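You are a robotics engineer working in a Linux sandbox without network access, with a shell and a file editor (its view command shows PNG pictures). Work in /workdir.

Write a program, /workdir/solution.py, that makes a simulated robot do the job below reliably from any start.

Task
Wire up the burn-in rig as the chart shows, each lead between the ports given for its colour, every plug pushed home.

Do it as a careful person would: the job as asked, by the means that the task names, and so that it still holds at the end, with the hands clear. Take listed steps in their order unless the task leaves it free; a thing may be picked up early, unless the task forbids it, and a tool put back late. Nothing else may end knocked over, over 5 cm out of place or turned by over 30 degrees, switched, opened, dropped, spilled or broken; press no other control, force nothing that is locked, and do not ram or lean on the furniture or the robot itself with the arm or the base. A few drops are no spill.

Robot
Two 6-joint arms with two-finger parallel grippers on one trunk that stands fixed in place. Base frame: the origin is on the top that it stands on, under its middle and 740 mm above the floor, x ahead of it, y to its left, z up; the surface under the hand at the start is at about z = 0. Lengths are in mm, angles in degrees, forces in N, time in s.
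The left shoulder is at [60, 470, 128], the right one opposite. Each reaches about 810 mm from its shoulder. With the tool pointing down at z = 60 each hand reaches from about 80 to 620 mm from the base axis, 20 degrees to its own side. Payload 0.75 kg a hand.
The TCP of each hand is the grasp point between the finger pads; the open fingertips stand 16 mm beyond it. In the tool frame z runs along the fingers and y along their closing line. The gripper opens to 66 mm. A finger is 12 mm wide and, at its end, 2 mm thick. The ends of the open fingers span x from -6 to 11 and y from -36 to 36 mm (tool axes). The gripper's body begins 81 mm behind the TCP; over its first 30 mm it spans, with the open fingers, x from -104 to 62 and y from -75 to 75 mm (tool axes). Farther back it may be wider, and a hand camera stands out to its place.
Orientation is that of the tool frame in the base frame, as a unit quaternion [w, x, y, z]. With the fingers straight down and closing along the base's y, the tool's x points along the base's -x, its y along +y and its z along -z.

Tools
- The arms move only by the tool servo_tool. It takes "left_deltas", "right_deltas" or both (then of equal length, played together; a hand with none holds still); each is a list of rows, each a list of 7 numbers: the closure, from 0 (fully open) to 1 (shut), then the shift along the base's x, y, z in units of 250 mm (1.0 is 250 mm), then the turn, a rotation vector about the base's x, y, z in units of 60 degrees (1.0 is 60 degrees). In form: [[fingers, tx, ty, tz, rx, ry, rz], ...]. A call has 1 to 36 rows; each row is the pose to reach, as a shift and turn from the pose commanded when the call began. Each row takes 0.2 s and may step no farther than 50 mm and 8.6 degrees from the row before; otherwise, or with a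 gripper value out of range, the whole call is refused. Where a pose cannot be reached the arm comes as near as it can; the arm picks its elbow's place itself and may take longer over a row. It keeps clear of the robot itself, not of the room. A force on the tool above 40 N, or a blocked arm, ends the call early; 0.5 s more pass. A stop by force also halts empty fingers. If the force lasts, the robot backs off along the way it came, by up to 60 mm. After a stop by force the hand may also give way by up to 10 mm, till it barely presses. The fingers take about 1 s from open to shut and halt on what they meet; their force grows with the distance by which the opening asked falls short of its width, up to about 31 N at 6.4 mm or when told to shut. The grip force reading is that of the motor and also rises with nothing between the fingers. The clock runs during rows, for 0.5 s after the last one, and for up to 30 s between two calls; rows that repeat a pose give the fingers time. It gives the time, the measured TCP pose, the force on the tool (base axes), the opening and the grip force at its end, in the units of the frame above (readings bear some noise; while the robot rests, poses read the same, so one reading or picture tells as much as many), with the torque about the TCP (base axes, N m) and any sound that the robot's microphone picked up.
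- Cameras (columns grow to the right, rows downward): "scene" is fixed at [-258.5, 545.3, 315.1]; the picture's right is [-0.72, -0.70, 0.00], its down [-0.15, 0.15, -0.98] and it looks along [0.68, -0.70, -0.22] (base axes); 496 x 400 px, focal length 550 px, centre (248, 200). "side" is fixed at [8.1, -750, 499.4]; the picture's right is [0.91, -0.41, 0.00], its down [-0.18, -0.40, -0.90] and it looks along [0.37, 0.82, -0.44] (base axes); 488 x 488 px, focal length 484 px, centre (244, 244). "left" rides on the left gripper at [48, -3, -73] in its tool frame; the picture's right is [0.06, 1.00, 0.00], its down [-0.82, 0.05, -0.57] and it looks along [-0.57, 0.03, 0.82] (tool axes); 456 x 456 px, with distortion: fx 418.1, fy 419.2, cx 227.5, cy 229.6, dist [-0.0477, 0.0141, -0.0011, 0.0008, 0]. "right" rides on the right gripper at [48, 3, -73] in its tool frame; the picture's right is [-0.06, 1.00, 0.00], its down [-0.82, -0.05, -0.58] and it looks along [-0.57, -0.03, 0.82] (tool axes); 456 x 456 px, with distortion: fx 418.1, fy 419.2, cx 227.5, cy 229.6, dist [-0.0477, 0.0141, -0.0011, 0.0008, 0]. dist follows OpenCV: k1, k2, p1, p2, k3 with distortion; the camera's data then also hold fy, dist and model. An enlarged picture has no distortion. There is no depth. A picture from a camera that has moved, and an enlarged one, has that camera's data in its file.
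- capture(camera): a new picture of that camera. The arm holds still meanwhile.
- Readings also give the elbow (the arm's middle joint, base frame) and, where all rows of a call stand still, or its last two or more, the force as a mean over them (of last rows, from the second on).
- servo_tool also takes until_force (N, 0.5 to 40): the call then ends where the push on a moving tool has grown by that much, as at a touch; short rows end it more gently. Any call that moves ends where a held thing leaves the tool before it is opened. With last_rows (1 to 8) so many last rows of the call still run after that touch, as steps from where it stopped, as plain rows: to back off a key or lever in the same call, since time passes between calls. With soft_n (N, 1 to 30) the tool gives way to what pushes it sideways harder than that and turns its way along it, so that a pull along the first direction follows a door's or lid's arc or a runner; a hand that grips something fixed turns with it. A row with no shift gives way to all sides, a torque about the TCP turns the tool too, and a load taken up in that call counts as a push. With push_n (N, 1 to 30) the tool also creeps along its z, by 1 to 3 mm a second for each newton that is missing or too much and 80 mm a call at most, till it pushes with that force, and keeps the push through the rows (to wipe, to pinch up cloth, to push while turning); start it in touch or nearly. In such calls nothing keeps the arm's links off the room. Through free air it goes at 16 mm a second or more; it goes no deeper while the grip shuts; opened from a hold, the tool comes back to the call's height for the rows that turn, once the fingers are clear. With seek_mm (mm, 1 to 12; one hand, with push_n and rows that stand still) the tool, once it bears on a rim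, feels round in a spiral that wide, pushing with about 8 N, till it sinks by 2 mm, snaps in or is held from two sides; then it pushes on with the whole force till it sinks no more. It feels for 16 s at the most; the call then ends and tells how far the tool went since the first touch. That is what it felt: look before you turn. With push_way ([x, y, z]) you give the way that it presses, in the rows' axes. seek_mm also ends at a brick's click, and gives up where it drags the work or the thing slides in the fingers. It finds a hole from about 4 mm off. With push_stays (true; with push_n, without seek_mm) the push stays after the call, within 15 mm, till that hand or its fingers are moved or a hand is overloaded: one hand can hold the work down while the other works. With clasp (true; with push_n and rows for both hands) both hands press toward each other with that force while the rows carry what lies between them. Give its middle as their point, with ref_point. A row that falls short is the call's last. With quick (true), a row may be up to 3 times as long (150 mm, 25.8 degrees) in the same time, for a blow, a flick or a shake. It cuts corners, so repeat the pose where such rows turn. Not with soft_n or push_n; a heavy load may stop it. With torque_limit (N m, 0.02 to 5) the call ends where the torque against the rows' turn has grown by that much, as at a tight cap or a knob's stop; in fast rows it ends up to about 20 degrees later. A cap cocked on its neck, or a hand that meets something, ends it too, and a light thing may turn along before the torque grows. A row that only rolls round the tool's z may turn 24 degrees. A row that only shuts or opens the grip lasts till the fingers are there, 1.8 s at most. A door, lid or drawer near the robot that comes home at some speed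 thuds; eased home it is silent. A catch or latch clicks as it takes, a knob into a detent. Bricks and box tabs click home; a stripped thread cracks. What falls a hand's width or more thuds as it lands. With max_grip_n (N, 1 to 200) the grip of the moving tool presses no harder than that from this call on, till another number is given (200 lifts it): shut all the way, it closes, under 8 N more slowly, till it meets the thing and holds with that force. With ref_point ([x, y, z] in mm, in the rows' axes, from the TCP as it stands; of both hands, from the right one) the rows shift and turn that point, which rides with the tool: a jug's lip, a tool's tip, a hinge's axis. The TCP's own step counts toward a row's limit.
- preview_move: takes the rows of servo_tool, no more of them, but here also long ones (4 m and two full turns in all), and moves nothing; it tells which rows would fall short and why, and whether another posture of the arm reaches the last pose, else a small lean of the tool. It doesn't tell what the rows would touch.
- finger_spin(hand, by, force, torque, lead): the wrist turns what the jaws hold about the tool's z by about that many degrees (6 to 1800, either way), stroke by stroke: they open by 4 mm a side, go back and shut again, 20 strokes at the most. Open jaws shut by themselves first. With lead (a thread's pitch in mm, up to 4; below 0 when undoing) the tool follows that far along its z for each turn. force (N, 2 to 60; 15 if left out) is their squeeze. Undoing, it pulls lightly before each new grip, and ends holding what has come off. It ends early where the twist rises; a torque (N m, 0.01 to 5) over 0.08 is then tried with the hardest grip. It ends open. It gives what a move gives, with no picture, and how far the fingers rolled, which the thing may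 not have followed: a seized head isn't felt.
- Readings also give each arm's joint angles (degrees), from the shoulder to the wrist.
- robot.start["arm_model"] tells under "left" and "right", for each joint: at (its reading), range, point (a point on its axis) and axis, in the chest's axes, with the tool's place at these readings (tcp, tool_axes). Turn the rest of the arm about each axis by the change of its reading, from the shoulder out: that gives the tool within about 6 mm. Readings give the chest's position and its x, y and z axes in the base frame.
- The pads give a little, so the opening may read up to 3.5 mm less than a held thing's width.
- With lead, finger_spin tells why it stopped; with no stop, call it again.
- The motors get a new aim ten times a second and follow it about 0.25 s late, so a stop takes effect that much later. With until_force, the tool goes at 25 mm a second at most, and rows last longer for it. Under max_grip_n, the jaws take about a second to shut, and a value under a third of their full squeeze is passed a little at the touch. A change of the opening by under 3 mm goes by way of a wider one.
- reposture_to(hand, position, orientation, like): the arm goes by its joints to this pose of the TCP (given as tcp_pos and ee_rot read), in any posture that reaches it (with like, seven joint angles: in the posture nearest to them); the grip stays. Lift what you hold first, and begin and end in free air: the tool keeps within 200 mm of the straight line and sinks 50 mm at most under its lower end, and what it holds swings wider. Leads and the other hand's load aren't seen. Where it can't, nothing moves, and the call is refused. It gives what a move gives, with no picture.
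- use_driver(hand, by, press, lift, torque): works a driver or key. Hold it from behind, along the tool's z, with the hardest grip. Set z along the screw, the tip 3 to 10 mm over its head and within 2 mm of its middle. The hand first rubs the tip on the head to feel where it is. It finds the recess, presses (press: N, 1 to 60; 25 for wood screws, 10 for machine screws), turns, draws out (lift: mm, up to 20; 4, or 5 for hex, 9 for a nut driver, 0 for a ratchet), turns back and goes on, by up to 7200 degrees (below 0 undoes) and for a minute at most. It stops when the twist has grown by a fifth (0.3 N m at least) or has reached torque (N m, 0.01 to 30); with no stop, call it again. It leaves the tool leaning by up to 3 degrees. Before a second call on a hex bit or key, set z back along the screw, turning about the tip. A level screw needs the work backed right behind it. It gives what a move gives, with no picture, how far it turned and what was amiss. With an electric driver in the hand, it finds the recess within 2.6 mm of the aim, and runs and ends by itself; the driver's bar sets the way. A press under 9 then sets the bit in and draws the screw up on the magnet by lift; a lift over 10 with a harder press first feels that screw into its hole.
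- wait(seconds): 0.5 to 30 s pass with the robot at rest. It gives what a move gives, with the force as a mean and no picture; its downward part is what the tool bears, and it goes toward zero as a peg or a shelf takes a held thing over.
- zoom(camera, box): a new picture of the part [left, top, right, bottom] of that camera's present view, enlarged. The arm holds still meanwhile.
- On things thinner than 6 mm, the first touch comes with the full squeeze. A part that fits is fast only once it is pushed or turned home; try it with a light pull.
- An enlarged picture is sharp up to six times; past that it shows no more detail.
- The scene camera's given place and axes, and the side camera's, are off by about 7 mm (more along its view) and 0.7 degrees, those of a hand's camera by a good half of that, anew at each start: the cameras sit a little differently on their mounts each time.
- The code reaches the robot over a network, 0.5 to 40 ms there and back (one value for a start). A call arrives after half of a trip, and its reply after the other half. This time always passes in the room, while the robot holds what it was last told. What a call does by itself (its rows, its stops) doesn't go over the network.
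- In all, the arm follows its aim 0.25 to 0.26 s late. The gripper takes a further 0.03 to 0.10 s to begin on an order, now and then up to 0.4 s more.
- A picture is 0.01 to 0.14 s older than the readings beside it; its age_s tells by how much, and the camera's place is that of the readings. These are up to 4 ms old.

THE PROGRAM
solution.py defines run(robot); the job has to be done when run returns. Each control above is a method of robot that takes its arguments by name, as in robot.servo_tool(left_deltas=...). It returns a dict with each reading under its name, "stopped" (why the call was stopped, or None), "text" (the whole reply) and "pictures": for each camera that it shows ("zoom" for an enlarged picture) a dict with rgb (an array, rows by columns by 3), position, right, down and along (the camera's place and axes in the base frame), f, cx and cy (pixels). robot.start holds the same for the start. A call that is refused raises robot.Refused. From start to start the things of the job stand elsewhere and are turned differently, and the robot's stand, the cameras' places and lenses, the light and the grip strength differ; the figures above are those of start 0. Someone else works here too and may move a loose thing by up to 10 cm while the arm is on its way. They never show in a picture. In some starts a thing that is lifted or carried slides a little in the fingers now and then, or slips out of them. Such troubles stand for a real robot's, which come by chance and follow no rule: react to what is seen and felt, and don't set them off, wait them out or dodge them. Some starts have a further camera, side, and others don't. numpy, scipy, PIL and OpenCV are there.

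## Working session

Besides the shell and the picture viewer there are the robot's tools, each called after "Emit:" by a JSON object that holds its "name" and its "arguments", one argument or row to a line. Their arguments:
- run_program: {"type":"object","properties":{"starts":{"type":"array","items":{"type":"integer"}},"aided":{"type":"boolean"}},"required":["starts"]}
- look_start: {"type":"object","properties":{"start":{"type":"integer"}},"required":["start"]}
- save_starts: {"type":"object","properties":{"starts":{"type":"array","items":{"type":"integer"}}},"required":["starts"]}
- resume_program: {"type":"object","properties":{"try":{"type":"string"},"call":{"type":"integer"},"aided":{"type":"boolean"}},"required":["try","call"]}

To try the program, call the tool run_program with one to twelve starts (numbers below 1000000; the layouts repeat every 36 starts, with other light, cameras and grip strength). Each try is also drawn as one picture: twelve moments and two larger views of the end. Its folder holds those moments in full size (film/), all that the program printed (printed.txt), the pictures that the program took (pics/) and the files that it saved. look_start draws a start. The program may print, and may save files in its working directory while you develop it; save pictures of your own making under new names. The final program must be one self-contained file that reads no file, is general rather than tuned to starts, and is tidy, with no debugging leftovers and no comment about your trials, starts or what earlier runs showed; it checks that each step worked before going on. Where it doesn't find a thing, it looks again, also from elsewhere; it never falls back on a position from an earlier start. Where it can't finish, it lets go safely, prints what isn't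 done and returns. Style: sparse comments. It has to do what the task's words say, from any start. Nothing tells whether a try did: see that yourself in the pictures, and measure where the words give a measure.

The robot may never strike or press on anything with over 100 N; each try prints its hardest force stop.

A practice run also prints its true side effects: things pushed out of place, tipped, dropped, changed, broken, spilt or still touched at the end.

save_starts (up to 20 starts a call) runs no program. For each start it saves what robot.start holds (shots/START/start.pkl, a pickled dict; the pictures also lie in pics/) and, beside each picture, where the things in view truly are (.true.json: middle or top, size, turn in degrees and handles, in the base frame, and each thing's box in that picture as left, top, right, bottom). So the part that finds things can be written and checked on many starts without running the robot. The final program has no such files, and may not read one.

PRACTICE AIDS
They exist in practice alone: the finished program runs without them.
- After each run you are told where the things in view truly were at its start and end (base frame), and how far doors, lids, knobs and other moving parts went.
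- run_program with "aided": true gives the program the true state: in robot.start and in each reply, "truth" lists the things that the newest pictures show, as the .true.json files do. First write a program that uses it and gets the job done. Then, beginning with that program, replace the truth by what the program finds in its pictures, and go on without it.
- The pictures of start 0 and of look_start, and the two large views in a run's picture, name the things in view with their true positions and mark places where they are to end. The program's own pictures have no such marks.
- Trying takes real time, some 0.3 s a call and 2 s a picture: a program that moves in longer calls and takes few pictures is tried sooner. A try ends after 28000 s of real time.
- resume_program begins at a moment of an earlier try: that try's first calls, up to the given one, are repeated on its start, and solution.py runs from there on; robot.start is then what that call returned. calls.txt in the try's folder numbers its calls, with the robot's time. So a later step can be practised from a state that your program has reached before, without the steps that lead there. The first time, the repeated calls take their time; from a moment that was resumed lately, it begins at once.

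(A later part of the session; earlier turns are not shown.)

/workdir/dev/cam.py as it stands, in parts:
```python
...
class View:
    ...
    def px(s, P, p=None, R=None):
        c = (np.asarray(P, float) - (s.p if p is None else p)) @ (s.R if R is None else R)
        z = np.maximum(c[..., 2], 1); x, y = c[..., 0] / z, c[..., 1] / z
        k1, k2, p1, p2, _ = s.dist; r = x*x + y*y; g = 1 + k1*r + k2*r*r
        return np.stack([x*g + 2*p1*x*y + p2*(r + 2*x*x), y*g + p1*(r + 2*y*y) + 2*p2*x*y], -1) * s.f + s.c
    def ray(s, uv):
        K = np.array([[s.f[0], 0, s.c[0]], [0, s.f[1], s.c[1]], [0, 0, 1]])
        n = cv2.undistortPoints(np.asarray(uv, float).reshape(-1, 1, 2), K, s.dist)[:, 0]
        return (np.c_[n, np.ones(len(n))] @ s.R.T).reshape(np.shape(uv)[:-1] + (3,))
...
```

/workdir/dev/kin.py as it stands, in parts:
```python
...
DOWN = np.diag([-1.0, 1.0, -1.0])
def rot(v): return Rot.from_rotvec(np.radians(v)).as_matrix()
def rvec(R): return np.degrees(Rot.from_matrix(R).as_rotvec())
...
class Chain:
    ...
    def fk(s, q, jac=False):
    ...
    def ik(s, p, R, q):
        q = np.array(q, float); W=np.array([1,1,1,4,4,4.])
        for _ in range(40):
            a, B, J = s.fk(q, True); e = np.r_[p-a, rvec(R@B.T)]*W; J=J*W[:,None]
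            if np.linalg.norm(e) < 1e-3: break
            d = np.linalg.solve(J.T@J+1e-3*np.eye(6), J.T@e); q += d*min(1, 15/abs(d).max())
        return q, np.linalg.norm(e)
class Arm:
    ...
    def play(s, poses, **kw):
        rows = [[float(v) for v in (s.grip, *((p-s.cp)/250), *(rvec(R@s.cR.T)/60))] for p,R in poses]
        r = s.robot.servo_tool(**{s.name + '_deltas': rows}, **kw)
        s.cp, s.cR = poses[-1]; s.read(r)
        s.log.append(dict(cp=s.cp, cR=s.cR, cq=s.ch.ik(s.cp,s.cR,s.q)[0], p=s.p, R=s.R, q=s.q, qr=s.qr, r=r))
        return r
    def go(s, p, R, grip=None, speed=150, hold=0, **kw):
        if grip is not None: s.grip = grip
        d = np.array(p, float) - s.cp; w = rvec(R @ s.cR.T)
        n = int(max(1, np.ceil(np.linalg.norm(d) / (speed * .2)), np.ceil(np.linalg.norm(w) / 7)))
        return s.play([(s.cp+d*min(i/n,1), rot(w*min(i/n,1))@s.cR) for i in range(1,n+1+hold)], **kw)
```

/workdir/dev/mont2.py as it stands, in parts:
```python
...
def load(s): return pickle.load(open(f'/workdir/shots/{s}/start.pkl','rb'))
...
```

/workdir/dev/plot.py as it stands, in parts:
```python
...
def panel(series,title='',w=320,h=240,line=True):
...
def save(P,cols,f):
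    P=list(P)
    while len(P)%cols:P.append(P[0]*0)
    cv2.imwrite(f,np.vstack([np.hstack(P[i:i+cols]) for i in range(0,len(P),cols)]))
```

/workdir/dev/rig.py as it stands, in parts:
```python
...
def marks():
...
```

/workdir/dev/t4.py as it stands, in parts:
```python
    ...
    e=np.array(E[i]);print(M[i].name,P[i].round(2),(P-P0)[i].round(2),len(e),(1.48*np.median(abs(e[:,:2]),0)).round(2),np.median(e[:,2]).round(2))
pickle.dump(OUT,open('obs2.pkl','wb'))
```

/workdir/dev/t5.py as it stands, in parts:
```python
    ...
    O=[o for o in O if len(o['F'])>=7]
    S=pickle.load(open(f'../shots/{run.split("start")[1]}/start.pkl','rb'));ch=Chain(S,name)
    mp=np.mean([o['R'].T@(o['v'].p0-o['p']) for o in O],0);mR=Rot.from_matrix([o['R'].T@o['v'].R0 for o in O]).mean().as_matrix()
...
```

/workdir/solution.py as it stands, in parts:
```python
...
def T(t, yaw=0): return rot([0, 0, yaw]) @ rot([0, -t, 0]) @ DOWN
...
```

View /workdir/v/a.png

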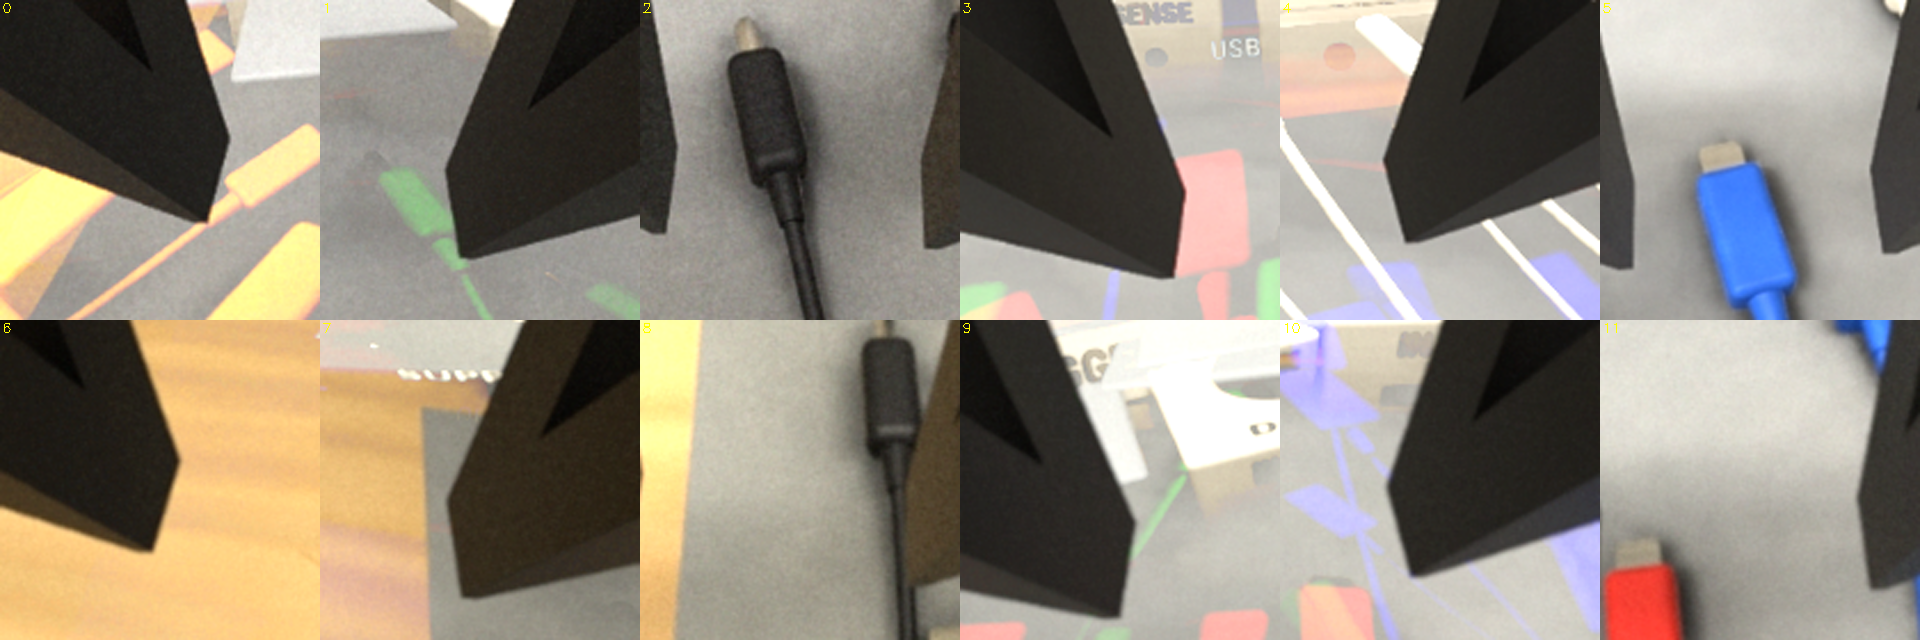

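```bash
cd /workdir/dev; cat > t7.py <<'E'
import pickle,numpy as np,vis,cv2
from cam import *
from scipy.ndimage import map_coordinates
np.set_printoptions(linewidth=200,suppress=True)
def line(g,a,b,out):
    t=np.linspace(.15,.85,16)[:,None];P=a+(b-a)*t;n=(b-a)[::-1]*[1,-1];n=n/np.linalg.norm(n);n*=np.sign(n@out)
    s=np.arange(-5,5.01,.25);Q=P[:,None]+s[None,:,None]*n
    pr=map_coordinates(g,[Q[...,1],Q[...,0]],order=1);d=np.gradient(pr,axis=1);w=np.maximum(d-.4*d.max(1,keepdims=True),0)
    E=P+((w*s).sum(1)/(w.sum(1)+1e-9))[:,None]*n
    l=cv2.fitLine(E.astype(np.float32),cv2.DIST_HUBER,0,.01,.01).ravel();return np.cross([l[2],l[3],1],[l[0],l[1],0])
def corners(rgb):
    g=cv2.GaussianBlur(rgb.max(2).astype(np.float32),(0,0),.7)
    out=[]
    for sg,col in((1,3),(-1,452)):
        th=np.median(g[230:300,col])*.6+np.median(g[20:130,130:330])*.4
        m=cv2.morphologyEx((g<th).astype(np.uint8),cv2.MORPH_OPEN,np.ones((3,3)));m[240:]=0
        n,lab=cv2.connectedComponents(m);y,x=np.nonzero(lab==lab[235,col]);P=np.c_[x,y].astype(float)
        a=P[np.argmax(P@[sg*.7,-1])];near=P[np.linalg.norm(P-a,axis=1)<50];b=near[np.argmax(near@[sg,.1])]
        l1=line(g,a,b,[sg,0]);l2=line(g,b,b+[-sg*9,23],[sg,0]);l3=line(g,a+[-sg*5,1],a+[-sg*35,11],[0,-1])
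        for u in(np.cross(l1,l2),np.cross(l1,l3)):out.append(u[:2]/u[2])
    return np.array(out)
def tool(pic,r,name):
    q=r[name+'_ee_rot'];R=Rot.from_quat([*q[1:],q[0]]).as_matrix();v=View(pic)
    v.p=R.T@(v.p0-r[name+'_tcp_pos']);v.R=R.T@v.R0;return v
if __name__=='__main__':
  for name in('left','right'):
    A=[];MP=[]
    for s in range(36):
        d=pickle.load(open(f'../shots/{s}/start.pkl','rb'));v=tool(d['pictures'][name],d,name)
        try:c=corners(v.rgb)
        except Exception as e: continue
        r=v.ray(c);P=v.p+r*((16-v.p[2])/r[:,2:]);A.append(P[:,:2].ravel());MP.append(np.r_[v.p,rvec(v.R)])
    A=np.array(A);print(name,len(A),np.median(A,0).round(2),(1.48*np.median(abs(A-np.median(A,0)),0)).round(2),np.mean(MP,0).round(2),np.std(MP,0).round(2))
    print('  widths',np.median(A[:,5]-A[:,1]),np.median(A[:,7]-A[:,3]),np.percentile(A[:,7]-A[:,3],[10,30,70,90]))
  for run in ('005_start0','005_start1','005_start7','005_start17'):
    D=pickle.load(open(f'../runs/{run}/log.pkl','rb'))
    for name,log in zip(('left','right'),D):
        P=[l for l in log if 'pic' in l];v=tool(P[-1]['pic'],P[-1]['r'],name)
        for im,gap in((np.max([l['pic']['rgb'] for l in P[-12:-5]],0),66),(P[-5]['pic']['rgb'],46.2),(P[-4]['pic']['rgb'],26.4),(P[-3]['pic']['rgb'],13.2)):
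            r=v.ray(corners(im));Q=v.p+r*((16-v.p[2])/r[:,2:]);print(run,name,gap,Q[:,:2].ravel().round(2),(Q[2:,1]-Q[:2,1]).round(2),v.p.round(1) if gap==66 else '')
E
python3 t7.py
```

```text
left 36 [ -1.41 -32.51   9.04 -32.61  -2.24  33.06   8.32  33.17] [3.01 2.77 2.91 2.78 2.81 2.98 2.32 3.19] [ 47.68  -2.95 -72.98 -28.1  -26.42  83.63] [0.29 0.28 0.19 0.05 0.07 0.07]
  widths 65.39712836545343 65.54224185377973 [61.41582529 63.97225056 67.23090817 70.32712871]
right 36 [ -3.25 -30.17   7.29 -30.85  -2.04  32.74   8.42  32.58] [5.22 5.64 5.05 4.79 3.37 2.89 3.48 2.67] [ 47.83   3.07 -73.6  -26.88 -28.56  90.22] [0.75 0.67 0.21 0.07 0.07 0.06]
  widths 63.06906203045242 63.65593535630891 [43.15726542 62.20236316 65.11874997 68.75716166]
005_start0 left 66 [ -2.56 -34.27   7.94 -34.41  -2.48  31.86   8.04  31.75] [66.13 66.16] [ 47.9  -2.7 -72.9]
005_start0 left 46.2 [ 27.97 -32.22  36.83 -35.23  -2.44  21.8    8.04  21.76] [54.02 56.98] 
005_start0 left 26.4 [ 27.65 -32.06  37.23 -35.25  -2.6   11.75   8.14  11.66] [43.81 46.91] 
005_start0 left 13.2 [ 27.67 -32.06  36.52 -34.97  30.35 -46.24  36.14 -44.73] [-14.18  -9.76] 
005_start0 right 66 [  0.62 -32.28  10.67 -32.26   0.5   31.34  10.69  31.35] [63.63 63.61] [ 48.6   3.  -73.4]
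005_start0 right 46.2 [  0.03 -22.69  10.71 -22.7   16.68  16.21  29.67  18.94] [38.91 41.65] 
005_start0 right 26.4 [  0.54 -13.06  10.71 -13.01  15.58  17.17  29.07  19.09] [30.23 32.1 ] 
005_start0 right 13.2 [ 0.48 -6.75 10.77 -6.8  16.4  17.35 30.13 19.04] [24.1  25.84] 
005_start1 left 66 [ -3.38 -33.     7.44 -32.97  -3.78  34.42   6.99  34.41] [67.43 67.39] [ 47.4  -2.9 -73. ]
005_start1 left 46.2 [ 30.62 -44.48  35.54 -45.28  -3.62  24.15   7.1   24.14] [68.63 69.41] 
005_start1 left 26.4 [ 26.92 -20.21  36.16 -21.22  -3.62  13.89   7.25  13.87] [34.1  35.09] 
005_start1 left 13.2 [ 27.35 -20.15  36.07 -21.13  25.15 -47.11  34.41 -45.51] [-26.96 -24.38] 
005_start1 right 66 [ -1.55 -34.86   9.31 -34.84  -1.52  33.67   9.36  33.84] [68.53 68.68] [ 48.7   3.4 -73.9]
005_start1 right 46.2 [ -1.49 -24.43   9.38 -24.45  -1.65  23.27   9.48  23.34] [47.7  47.79] 
005_start1 right 26.4 [ -1.56 -14.05   9.43 -14.03  -1.38  12.79   9.64  12.87] [26.84 26.89] 
005_start1 right 13.2 [-1.59 -7.28  9.48 -7.25 -1.42  6.04  9.77  6.08] [13.32 13.33] 
005_start7 left 66 [ -1.89 -34.59   9.44 -34.61  -2.4   37.03   8.87  37.01] [71.62 71.62] [ 47.6  -2.9 -73. ]
005_start7 left 46.2 [ 26.38 -37.79  35.3  -38.97  -2.27  26.15   8.99  26.12] [63.94 65.1 ] 
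005_start7 left 26.4 [ 27.31 -12.08  36.83 -12.23  -2.56  15.23   9.14  15.26] [27.31 27.49] 
005_start7 left 13.2 [ 27.04 -12.3   36.46 -12.46  -2.55   8.14   9.25   8.16] [20.44 20.62] 
005_start7 right 66 [ -0.35 -32.03  10.43 -32.03  -0.19  37.06  10.76  37.17] [69.09 69.2 ] [ 47.2   3.6 -73.5]
005_start7 right 46.2 [ -0.38 -21.54  10.49 -21.54  13.1   28.3   22.3   28.49] [49.84 50.03] 
005_start7 right 26.4 [ -0.54 -11.09  10.68 -11.01  12.86  28.66  22.59  28.45] [39.75 39.47] 
005_start7 right 13.2 [-0.67 -4.27 10.69 -4.22  0.    9.15 10.72  9.5 ] [13.42 13.71] 
005_start17 left 66 [  1.13 -35.63  12.43 -35.78   1.21  33.53  12.1   33.55] [69.16 69.33] [ 48.2  -2.8 -73.1]
005_start17 left 46.2 [  1.19 -25.12  12.32 -25.16   1.14  23.02  12.12  23.06] [48.14 48.23] 
005_start17 left 26.4 [  1.2  -14.56  12.42 -14.66  29.47  14.61  39.72  14.08] [29.17 28.74] 
005_start17 left 13.2 [ 27.85 -10.75  38.4  -10.94  29.51  14.04  39.56  13.57] [24.78 24.51] 
005_start17 right 66 [ -2.4  -32.9    7.69 -32.93  -2.28  30.72   7.96  30.7 ] [63.62 63.63] [ 46.7   2.5 -73.6]
005_start17 right 46.2 [ -8.22 -23.22   7.77 -23.24  -6.73  20.97   8.03  21.09] [44.19 44.33] 
005_start17 right 26.4 [ -2.17 -13.55   7.86 -13.56  -2.49  11.37   8.14  11.37] [24.91 24.93] 
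005_start17 right 13.2 [23.52 46.92 35.72 45.65 12.06  7.05 22.7  11.5 ] [-39.87 -34.15] 
```

```bash
cd /workdir; cat > solution.py <<'E'
import sys, pickle
sys.path.insert(0, '/workdir/dev')
from kin import *
def run(robot):
    L, R = Arm(robot, 'left'), Arm(robot, 'right')
    T = rot([0, -25, 0]) @ DOWN
    A = L
    mode = 0 if abs(robot.start['left_tcp_pos'][1] - 117.6) < .3 else 1 if abs(robot.start['left_tcp_pos'][1] - 129.1) < .3 else 2
    A.go([370, 100, 140], T); A.go([370, 100, 100], T, hold=2)
    q = A.log[-1]['cq'].copy()
    if mode == 0:
        for j, st, n in ((0, .05, 20), (1, .15, 22), (2, .1, 20), (4, .1, 16)):
            for sg in (1, -1):
                for i in range(n):
                    q[j] += sg * st; A.play([A.ch.fk(q)])
    elif mode == 1:
        for i in range(25): A.play([A.ch.fk(q)])
        for k in range(3):
            for j, st in ((0, 1), (1, 3), (2, 2), (3, 2), (4, 2), (5, 2)):
                for sg in (1, -1):
                    q[j] += sg * st
                    for i in range(3): A.play([A.ch.fk(q)])
    else:
        rng = np.random.default_rng(0)
        d = np.array([1, 3, -2, 2, 2, 2.])
        for n in (1, 3, 8):
            for i in range(14):
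                A.play([A.ch.fk(q - d / 2)] + [A.ch.fk(q - d)] * 2 + [A.ch.fk(q - d * (1 - k / n) ** 1.5) for k in range(1, n + 1)])
    pickle.dump((L.log, R.log), open('log.pkl', 'wb'))
E
```

```text
(no output)
```

Emit:
{"name": "run_program", "arguments": {
  "starts": [0,1,2],
  "aided": true
}}

```text
start 0: the program ran to its end; ended at 115 s after 158 calls; force stops 0; side effects: none; picture: runs/006_start0/film.png
truly, at the start (base frame, mm): black lead middle [270.0, 74.0, 2.0]; black plug middle [379.0, 124.0, 6.0], turned -76.0 degrees; black plug middle [390.0, 79.0, 6.0], turned -76.0 degrees; red lead middle [244.0, -205.0, 2.0]; red plug middle [340.0, -131.0, 5.0], turned -64.0 degrees; red plug middle [361.0, -172.0, 5.0], turned -64.0 degrees; yellow lead middle [280.0, 270.0, 2.0]; yellow plug middle [389.0, 222.0, 5.0], turned -125.0 degrees; yellow plug middle [363.0, 184.0, 5.0], turned -125.0 degrees; blue lead middle [238.0, -278.0, 2.0]; blue plug middle [345.0, -222.0, 5.0], turned -74.0 degrees; blue plug middle [358.0, -266.0, 5.0], turned -74.0 degrees; green lead middle [276.0, -64.0, 2.0]; green plug middle [377.0, 5.0, 5.0], turned -67.0 degrees; green plug middle [395.0, -38.0, 5.0], turned -67.0 degrees; white lead middle [311.0, -340.0, 2.0]
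truly, at the end (base frame, mm): black lead middle [270.0, 74.0, 2.0]; black plug middle [379.0, 124.0, 6.0], turned -76.0 degrees; black plug middle [390.0, 79.0, 6.0], turned -76.0 degrees; red lead middle [244.0, -205.0, 2.0]; red plug middle [340.0, -131.0, 5.0], turned -64.0 degrees; red plug middle [361.0, -172.0, 5.0], turned -64.0 degrees; yellow lead middle [280.0, 270.0, 2.0]; yellow plug middle [389.0, 222.0, 5.0], turned -125.0 degrees; yellow plug middle [363.0, 184.0, 5.0], turned -125.0 degrees; blue lead middle [238.0, -278.0, 2.0]; blue plug middle [345.0, -222.0, 5.0], turned -74.0 degrees; blue plug middle [358.0, -266.0, 5.0], turned -74.0 degrees; green lead middle [276.0, -64.0, 2.0]; green plug middle [377.0, 5.0, 5.0], turned -67.0 degrees; green plug middle [395.0, -38.0, 5.0], turned -67.0 degrees; white lead middle [311.0, -340.0, 2.0]

start 1: the program ran to its end; ended at 98 s after 135 calls; force stops 0; side effects: none; picture: runs/006_start1/film.png
truly, at the start (base frame, mm): black lead middle [249.0, 37.0, 2.0]; black plug middle [361.0, 80.0, 6.0], turned -80.0 degrees; black plug middle [370.0, 35.0, 6.0], turned -80.0 degrees; red lead middle [227.0, -164.0, 2.0]; red plug middle [324.0, -108.0, 5.0], turned -57.0 degrees; red plug middle [350.0, -146.0, 5.0], turned -57.0 degrees; yellow lead middle [181.0, 158.0, 2.0]; yellow plug middle [299.0, 172.0, 5.0], turned -94.0 degrees; yellow plug middle [296.0, 126.0, 5.0], turned -94.0 degrees; blue lead middle [199.0, -233.0, 2.0]; blue plug middle [319.0, -229.0, 5.0], turned -99.0 degrees; blue plug middle [313.0, -274.0, 5.0], turned -99.0 degrees; green lead middle [226.0, -38.0, 2.0]; green plug middle [342.0, 1.0, 5.0], turned -82.0 degrees; green plug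 middle [348.0, -44.0, 5.0], turned -82.0 degrees; white lead middle [123.0, -248.0, 3.0]
truly, at the end (base frame, mm): black lead middle [249.0, 37.0, 2.0]; black plug middle [361.0, 80.0, 6.0], turned -80.0 degrees; black plug middle [370.0, 35.0, 6.0], turned -80.0 degrees; red lead middle [227.0, -164.0, 2.0]; red plug middle [324.0, -108.0, 5.0], turned -57.0 degrees; red plug middle [350.0, -146.0, 5.0], turned -57.0 degrees; yellow lead middle [181.0, 158.0, 2.0]; yellow plug middle [299.0, 172.0, 5.0], turned -94.0 degrees; yellow plug middle [296.0, 126.0, 5.0], turned -94.0 degrees; blue lead middle [199.0, -233.0, 2.0]; blue plug middle [319.0, -229.0, 5.0], turned -99.0 degrees; blue plug middle [313.0, -274.0, 5.0], turned -99.0 degrees; green lead middle [226.0, -38.0, 2.0]; green plug middle [342.0, 1.0, 5.0], turned -82.0 degrees; green plug middle [348.0, -44.0, 5.0], turned -82.0 degrees; white lead middle [123.0, -248.0, 3.0]

start 2: the program ran to its end; ended at 83 s after 44 calls; force stops 0; side effects: none; picture: runs/006_start2/film.png
truly, at the start (base frame, mm): black lead middle [203.0, 78.0, 3.0]; black plug middle [316.0, 75.0, 6.0], turned -105.0 degrees; black plug middle [321.0, 36.0, 6.0], turned -102.0 degrees; red lead middle [190.0, -97.0, 3.0]; red plug middle [311.0, -93.0, 5.0], turned -99.0 degrees; red plug middle [305.0, -138.0, 5.0], turned -99.0 degrees; yellow lead middle [233.0, 133.0, 3.0]; yellow plug middle [353.0, 179.0, 5.0], turned -74.0 degrees; yellow plug middle [338.0, 139.0, 5.0], turned -70.0 degrees; blue lead middle [237.0, -169.0, 2.0]; blue plug middle [357.0, -176.0, 5.0], turned -104.0 degrees; blue plug middle [347.0, -220.0, 5.0], turned -104.0 degrees; green lead middle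 [258.0, -80.0, 2.0]; green plug middle [379.0, -63.0, 5.0], turned -93.0 degrees; green plug middle [376.0, -109.0, 5.0], turned -93.0 degrees; white lead middle [242.0, -330.0, 2.0]
truly, at the end (base frame, mm): black lead middle [203.0, 78.0, 3.0]; black plug middle [316.0, 75.0, 6.0], turned -105.0 degrees; black plug middle [321.0, 36.0, 6.0], turned -102.0 degrees; red lead middle [190.0, -97.0, 3.0]; red plug middle [311.0, -93.0, 5.0], turned -99.0 degrees; red plug middle [305.0, -138.0, 5.0], turned -99.0 degrees; yellow lead middle [233.0, 133.0, 3.0]; yellow plug middle [353.0, 179.0, 5.0], turned -74.0 degrees; yellow plug middle [338.0, 139.0, 5.0], turned -70.0 degrees; blue lead middle [237.0, -169.0, 2.0]; blue plug middle [357.0, -176.0, 5.0], turned -104.0 degrees; blue plug middle [347.0, -220.0, 5.0], turned -104.0 degrees; green lead middle [258.0, -80.0, 2.0]; green plug middle [379.0, -63.0, 5.0], turned -93.0 degrees; green plug middle [376.0, -109.0, 5.0], turned -93.0 degrees; white lead middle [242.0, -330.0, 2.0]
```

```bash
cd /workdir/dev; python3 -c "
import pickle,numpy as np,plot
np.set_printoptions(linewidth=200,suppress=True)
P=[]
for s in (0,1,2):
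    l=pickle.load(open(f'../runs/006_start{s}/log.pkl','rb'))[0][1:]
    cq=np.array([a['cq'] for a in l]);q=np.array([a['q'] for a in l]);qr=np.array([a['qr'] for a in l]);t=np.arange(len(l))
    P.append([plot.panel([(t,cq[:,j]),(t,q[:,j]),(t,qr[:,j])],f's{s} j{j}',640,220) for j in range(6)])
    if s==2:
        p=np.array([a['p'] for a in l])
        for k in range(3):print(p[1+14*k:15+14*k].std(0),q[1+14*k:15+14*k].std(0))
plot.save([P[s][j] for j in range(6) for s in range(3)],3,'../v/a.png')
"
```

```text
[0.6094494  0.6726812  0.82650605] [0.08889382 0.166802   0.22883965 0.1412178  0.17818653 0.22044289]
[0.3289594  0.381458   0.45825757] [0.06152302 0.1310614  0.20409597 0.14618006 0.22744365 0.12589584]
[0.52741186 0.26505679 0.39544602] [0.06018573 0.10577593 0.13537122 0.15769041 0.16429134 0.1206524 ]
```

View /workdir/v/a.png

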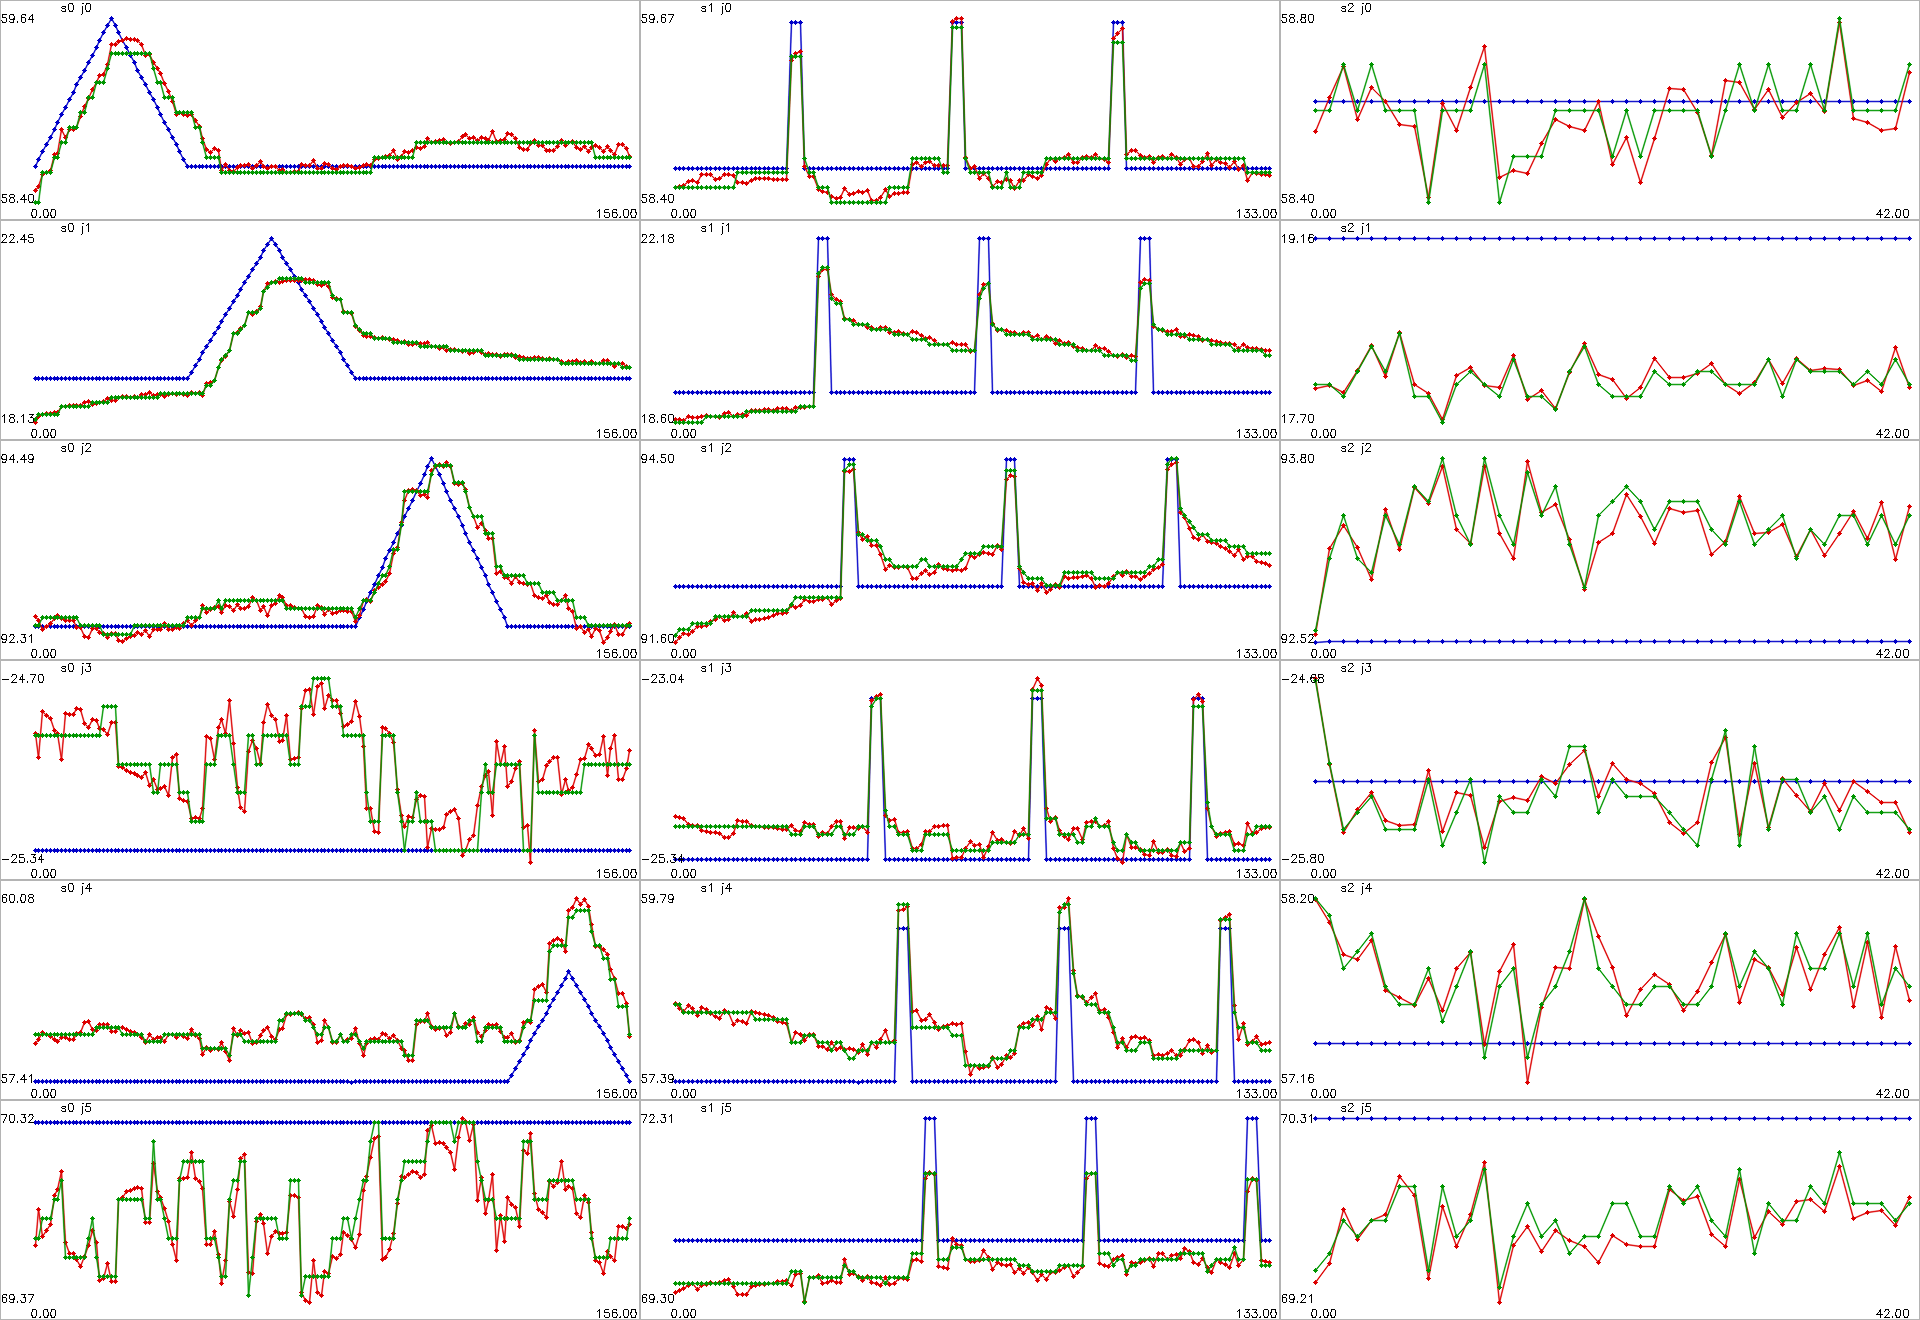

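```bash
cd /workdir/dev; cat > t8.py <<'E'
import pickle,numpy as np,plot
from rig import *
from kin import Chain
np.set_printoptions(linewidth=200,suppress=True)
OUT=pickle.load(open('obs2.pkl','rb'));M={m.name:m for m in marks()}
def skew(v):return np.array([[0,-v[2],v[1]],[v[2],0,-v[0]],[-v[1],v[0],0]])*np.pi/180
TOT={}
for (run,name),O in OUT.items():
    if run[:3]!='005':continue
    O=[o for o in O if len(o['F'])>=7]
    S=pickle.load(open(f'../shots/{run.split("start")[1]}/start.pkl','rb'));ch=Chain(S,name)
    mps=np.array([o['R'].T@(o['v'].p0-o['p']) for o in O]);mp=mps.mean(0);mR=Rot.from_matrix([o['R'].T@o['v'].R0 for o in O]).mean().as_matrix()
    print(run,name,'mount sd',mps.std(0).round(2),'q-qr',np.mean([o['q']-o['qr'] for o in O],0).round(2),np.std([o['q']-o['qr'] for o in O],0).round(2))
    for o in O:
        v=o['v'];R=v.R0@mR.T;o['q']=ch.ik(v.p0-R@mp,R,o['q'])[0]
        P=np.array([M[f[0]].P for f in o['F']]);pr=v.px(P);o['P']=P
        A=np.array([(v.px(P,v.p+e[:3],rot(e[3:])@v.R)-pr).ravel()/1e-3 for e in np.eye(6)*1e-3]).T/.15
        C=np.linalg.inv(A.T@A)+np.diag([.15,.15,.15,.04,.04,.04])**2;o['W']=np.linalg.cholesky(np.linalg.inv(C)).T
    qb=np.array([52,15,100,-25,55,68.])
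    for label,sg in dict(off=(2,1e-3,1e-3,1e-3),lin=(2,.3,1e-3,1e-3),grav=(2,1e-3,1e-3,.2),lg=(2,.3,1e-3,.2),lqg=(2,.3,.1,.2),lq=(2,.4,.15,1e-3)).items():
        sig=np.r_[100,100,5,.5,.5,5,3,3,3,.4,.4,.4,np.repeat(sg,6)];x0=np.r_[-470,85,np.zeros(34)]
        def model(x,q):
            J0=ch.fk(q,True)[2];u=(q-qb)/30;B=np.hstack([np.eye(6),np.diag(u),np.diag(u*u),np.diag(J0[2]-[0,-9,-6,0,0,0])])
            p,R,J=ch.fk(q+B@x[12:],True);Rb=rot(x[3:6]);l=Rb@R@(mp+x[6:9]);c=Rb@p+l
            G=np.zeros((6,36));G[:3,:3]=np.eye(3);G[:3,3:6]=-skew(c);G[3:,3:6]=np.eye(3);G[:3,6:9]=Rb@R;G[3:,9:12]=Rb@R
            G[:3,12:]=(Rb@J[:3]-skew(l)@Rb@J[3:])@B;G[3:,12:]=Rb@J[3:]@B
            return c+x[:3],Rb@R@rot(x[9:12])@mR,G
        x=x0.copy()
        for it in range(4):
            A=[];r=[]
            for o in O:
                p,R,G=model(x,o['q']);A.append(o['W']@G);r.append(o['W']@np.r_[o['v'].p-p,rvec(o['v'].R@R.T)])
            H=sum(a.T@a for a in A)+np.diag(sig**-2.);g=sum(a.T@b for a,b in zip(A,r))+(x0-x)/sig**2;x=x+np.linalg.solve(H,g)
        E=[]
        for o,a,b in zip(O,A,r):
            xl=x+np.linalg.solve(H-a.T@a,-a.T@b);p,R,G=model(xl,o['q']);v=o['v'];c=o['P'].mean(0)
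            E.append(np.r_[p+R@v.R.T@(c-v.p)-c,rvec(v.R@R.T)])
        e=1.48*np.median(np.abs(E),0);TOT.setdefault(label,[]).append(np.r_[e,np.sqrt(np.mean(np.square(r)))])
        if label=='lqg':print('  ',x[:12].round(1),x[12:].round(2))
for k,v in TOT.items():print(k,np.mean(v,0).round(3))
E
python3 t8.py
```

```text
005_start0 left mount sd [0.19 0.17 0.14] q-qr [ 0.02  0.01 -0.04  0.02  0.02 -0.03] [0.04 0.05 0.08 0.08 0.08 0.08]
   [-463.6   84.1   -5.1   -0.3   -0.     0.     1.3    1.3   -0.     0.1   -0.2    0.1] [-0.02 -0.24  0.21  0.71  1.11 -2.15  0.   -0.05 -0.05  0.06 -0.05 -0.02  0.03 -0.   -0.   -0.01 -0.01  0.03  0.    0.    0.02 -0.05  0.07 -0.  ]
005_start0 right mount sd [0.21 0.19 0.18] q-qr [ 0.   -0.04  0.02 -0.    0.03  0.02] [0.04 0.04 0.05 0.07 0.07 0.08]
   [-462.9   83.8   -7.8    0.    -0.9   -0.    -0.     1.9   -4.5    0.6    0.4   -0.1] [ 0.14  0.52  0.21 -0.69  0.92 -2.08  0.04 -0.03  0.09  0.01  0.09  0.   -0.01  0.04 -0.01  0.01 -0.   -0.    0.   -0.06  0.08  0.05 -0.03  0.  ]
005_start1 left mount sd [0.18 0.19 0.17] q-qr [ 0.01  0.04 -0.08  0.    0.02 -0.01] [0.04 0.04 0.06 0.08 0.06 0.09]
   [-422.    84.2   -5.4   -0.2   -0.6   -0.3    0.2   -0.8    1.5    0.3    0.2   -0.1] [-0.03  0.51 -0.12 -0.29 -0.43  2.29 -0.03 -0.04 -0.03 -0.01 -0.02 -0.04  0.06 -0.   -0.01  0.03  0.   -0.01  0.    0.01 -0.02  0.01  0.08 -0.  ]
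005_start1 right mount sd [0.22 0.26 0.17] q-qr [-0.02 -0.06  0.09 -0.   -0.03  0.01] [0.04 0.04 0.06 0.06 0.06 0.08]
   [-426.5   82.3   -9.    -0.1   -0.2    0.5   -1.1    1.5    1.7    0.3   -0.1   -0. ] [-0.03  0.1  -0.19 -1.5  -0.86 -0.55  0.01 -0.11  0.13  0.06  0.15 -0.02 -0.03  0.08 -0.02 -0.06 -0.02 -0.03  0.   -0.12  0.1   0.06 -0.08  0.  ]
005_start7 left mount sd [0.13 0.17 0.18] q-qr [ 0.02  0.05 -0.07  0.    0.06 -0.01] [0.04 0.05 0.06 0.06 0.07 0.06]
   [-478.5  182.5  -10.5    0.2   -0.5   -0.8   -4.4   -0.9    5.3    0.3    0.5    0. ] [ 0.33  0.16  0.13 -3.45 -1.42 -0.57 -0.06 -0.13 -0.09  0.09 -0.03 -0.02  0.06 -0.03  0.01  0.1  -0.01  0.    0.   -0.03  0.05 -0.05  0.07  0.  ]
005_start7 right mount sd [0.24 0.24 0.23] q-qr [-0.01 -0.03  0.05  0.02 -0.02 -0.01] [0.04 0.05 0.05 0.07 0.08 0.1 ]
   [-474.7  182.5   -3.3    0.3    0.2   -0.5   -4.3   -0.7    3.7    0.1    0.1    0. ] [-0.12  0.39 -0.96  1.33 -1.04  0.74 -0.05 -0.17  0.12 -0.11  0.19 -0.05 -0.01  0.01  0.01  0.   -0.05 -0.02  0.   -0.1   0.09 -0.01 -0.14 -0.  ]
005_start17 left mount sd [0.19 0.22 0.18] q-qr [ 0.02  0.    0.04 -0.02 -0.03  0.04] [0.04 0.04 0.06 0.07 0.08 0.07]
   [-467.6   85.7   -5.7   -0.2    0.1   -0.1   -4.2    0.4    3.3   -0.2   -0.6   -0.1] [-0.01 -0.15 -0.17  0.86  0.29  1.88 -0.23 -0.19 -0.09  0.07 -0.08  0.    0.18  0.03 -0.    0.05 -0.01 -0.01  0.   -0.04  0.06 -0.02 -0.06 -0.  ]
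005_start17 right mount sd [0.17 0.3  0.21] q-qr [ 0.04 -0.    0.04  0.   -0.02  0.04] [0.05 0.04 0.05 0.07 0.05 0.1 ]
   [-464.6   82.6   -7.5    0.1   -0.9   -0.5    1.5    0.8   -4.6    0.1    0.     0.1] [ 0.06  0.45  0.08  1.47  0.07  2.56 -0.    0.03  0.07 -0.16  0.1  -0.04  0.03 -0.03 -0.    0.1  -0.02 -0.02  0.   -0.03  0.06  0.12 -0.09  0.  ]
off [0.191 0.217 0.21  0.075 0.148 0.109 0.959]
lin [0.212 0.182 0.193 0.069 0.16  0.105 0.89 ]
grav [0.205 0.224 0.195 0.067 0.155 0.106 0.938]
lg [0.202 0.193 0.185 0.064 0.157 0.104 0.871]
lqg [0.211 0.203 0.204 0.066 0.165 0.103 0.851]
lq [0.208 0.204 0.189 0.071 0.157 0.103 0.869]
```

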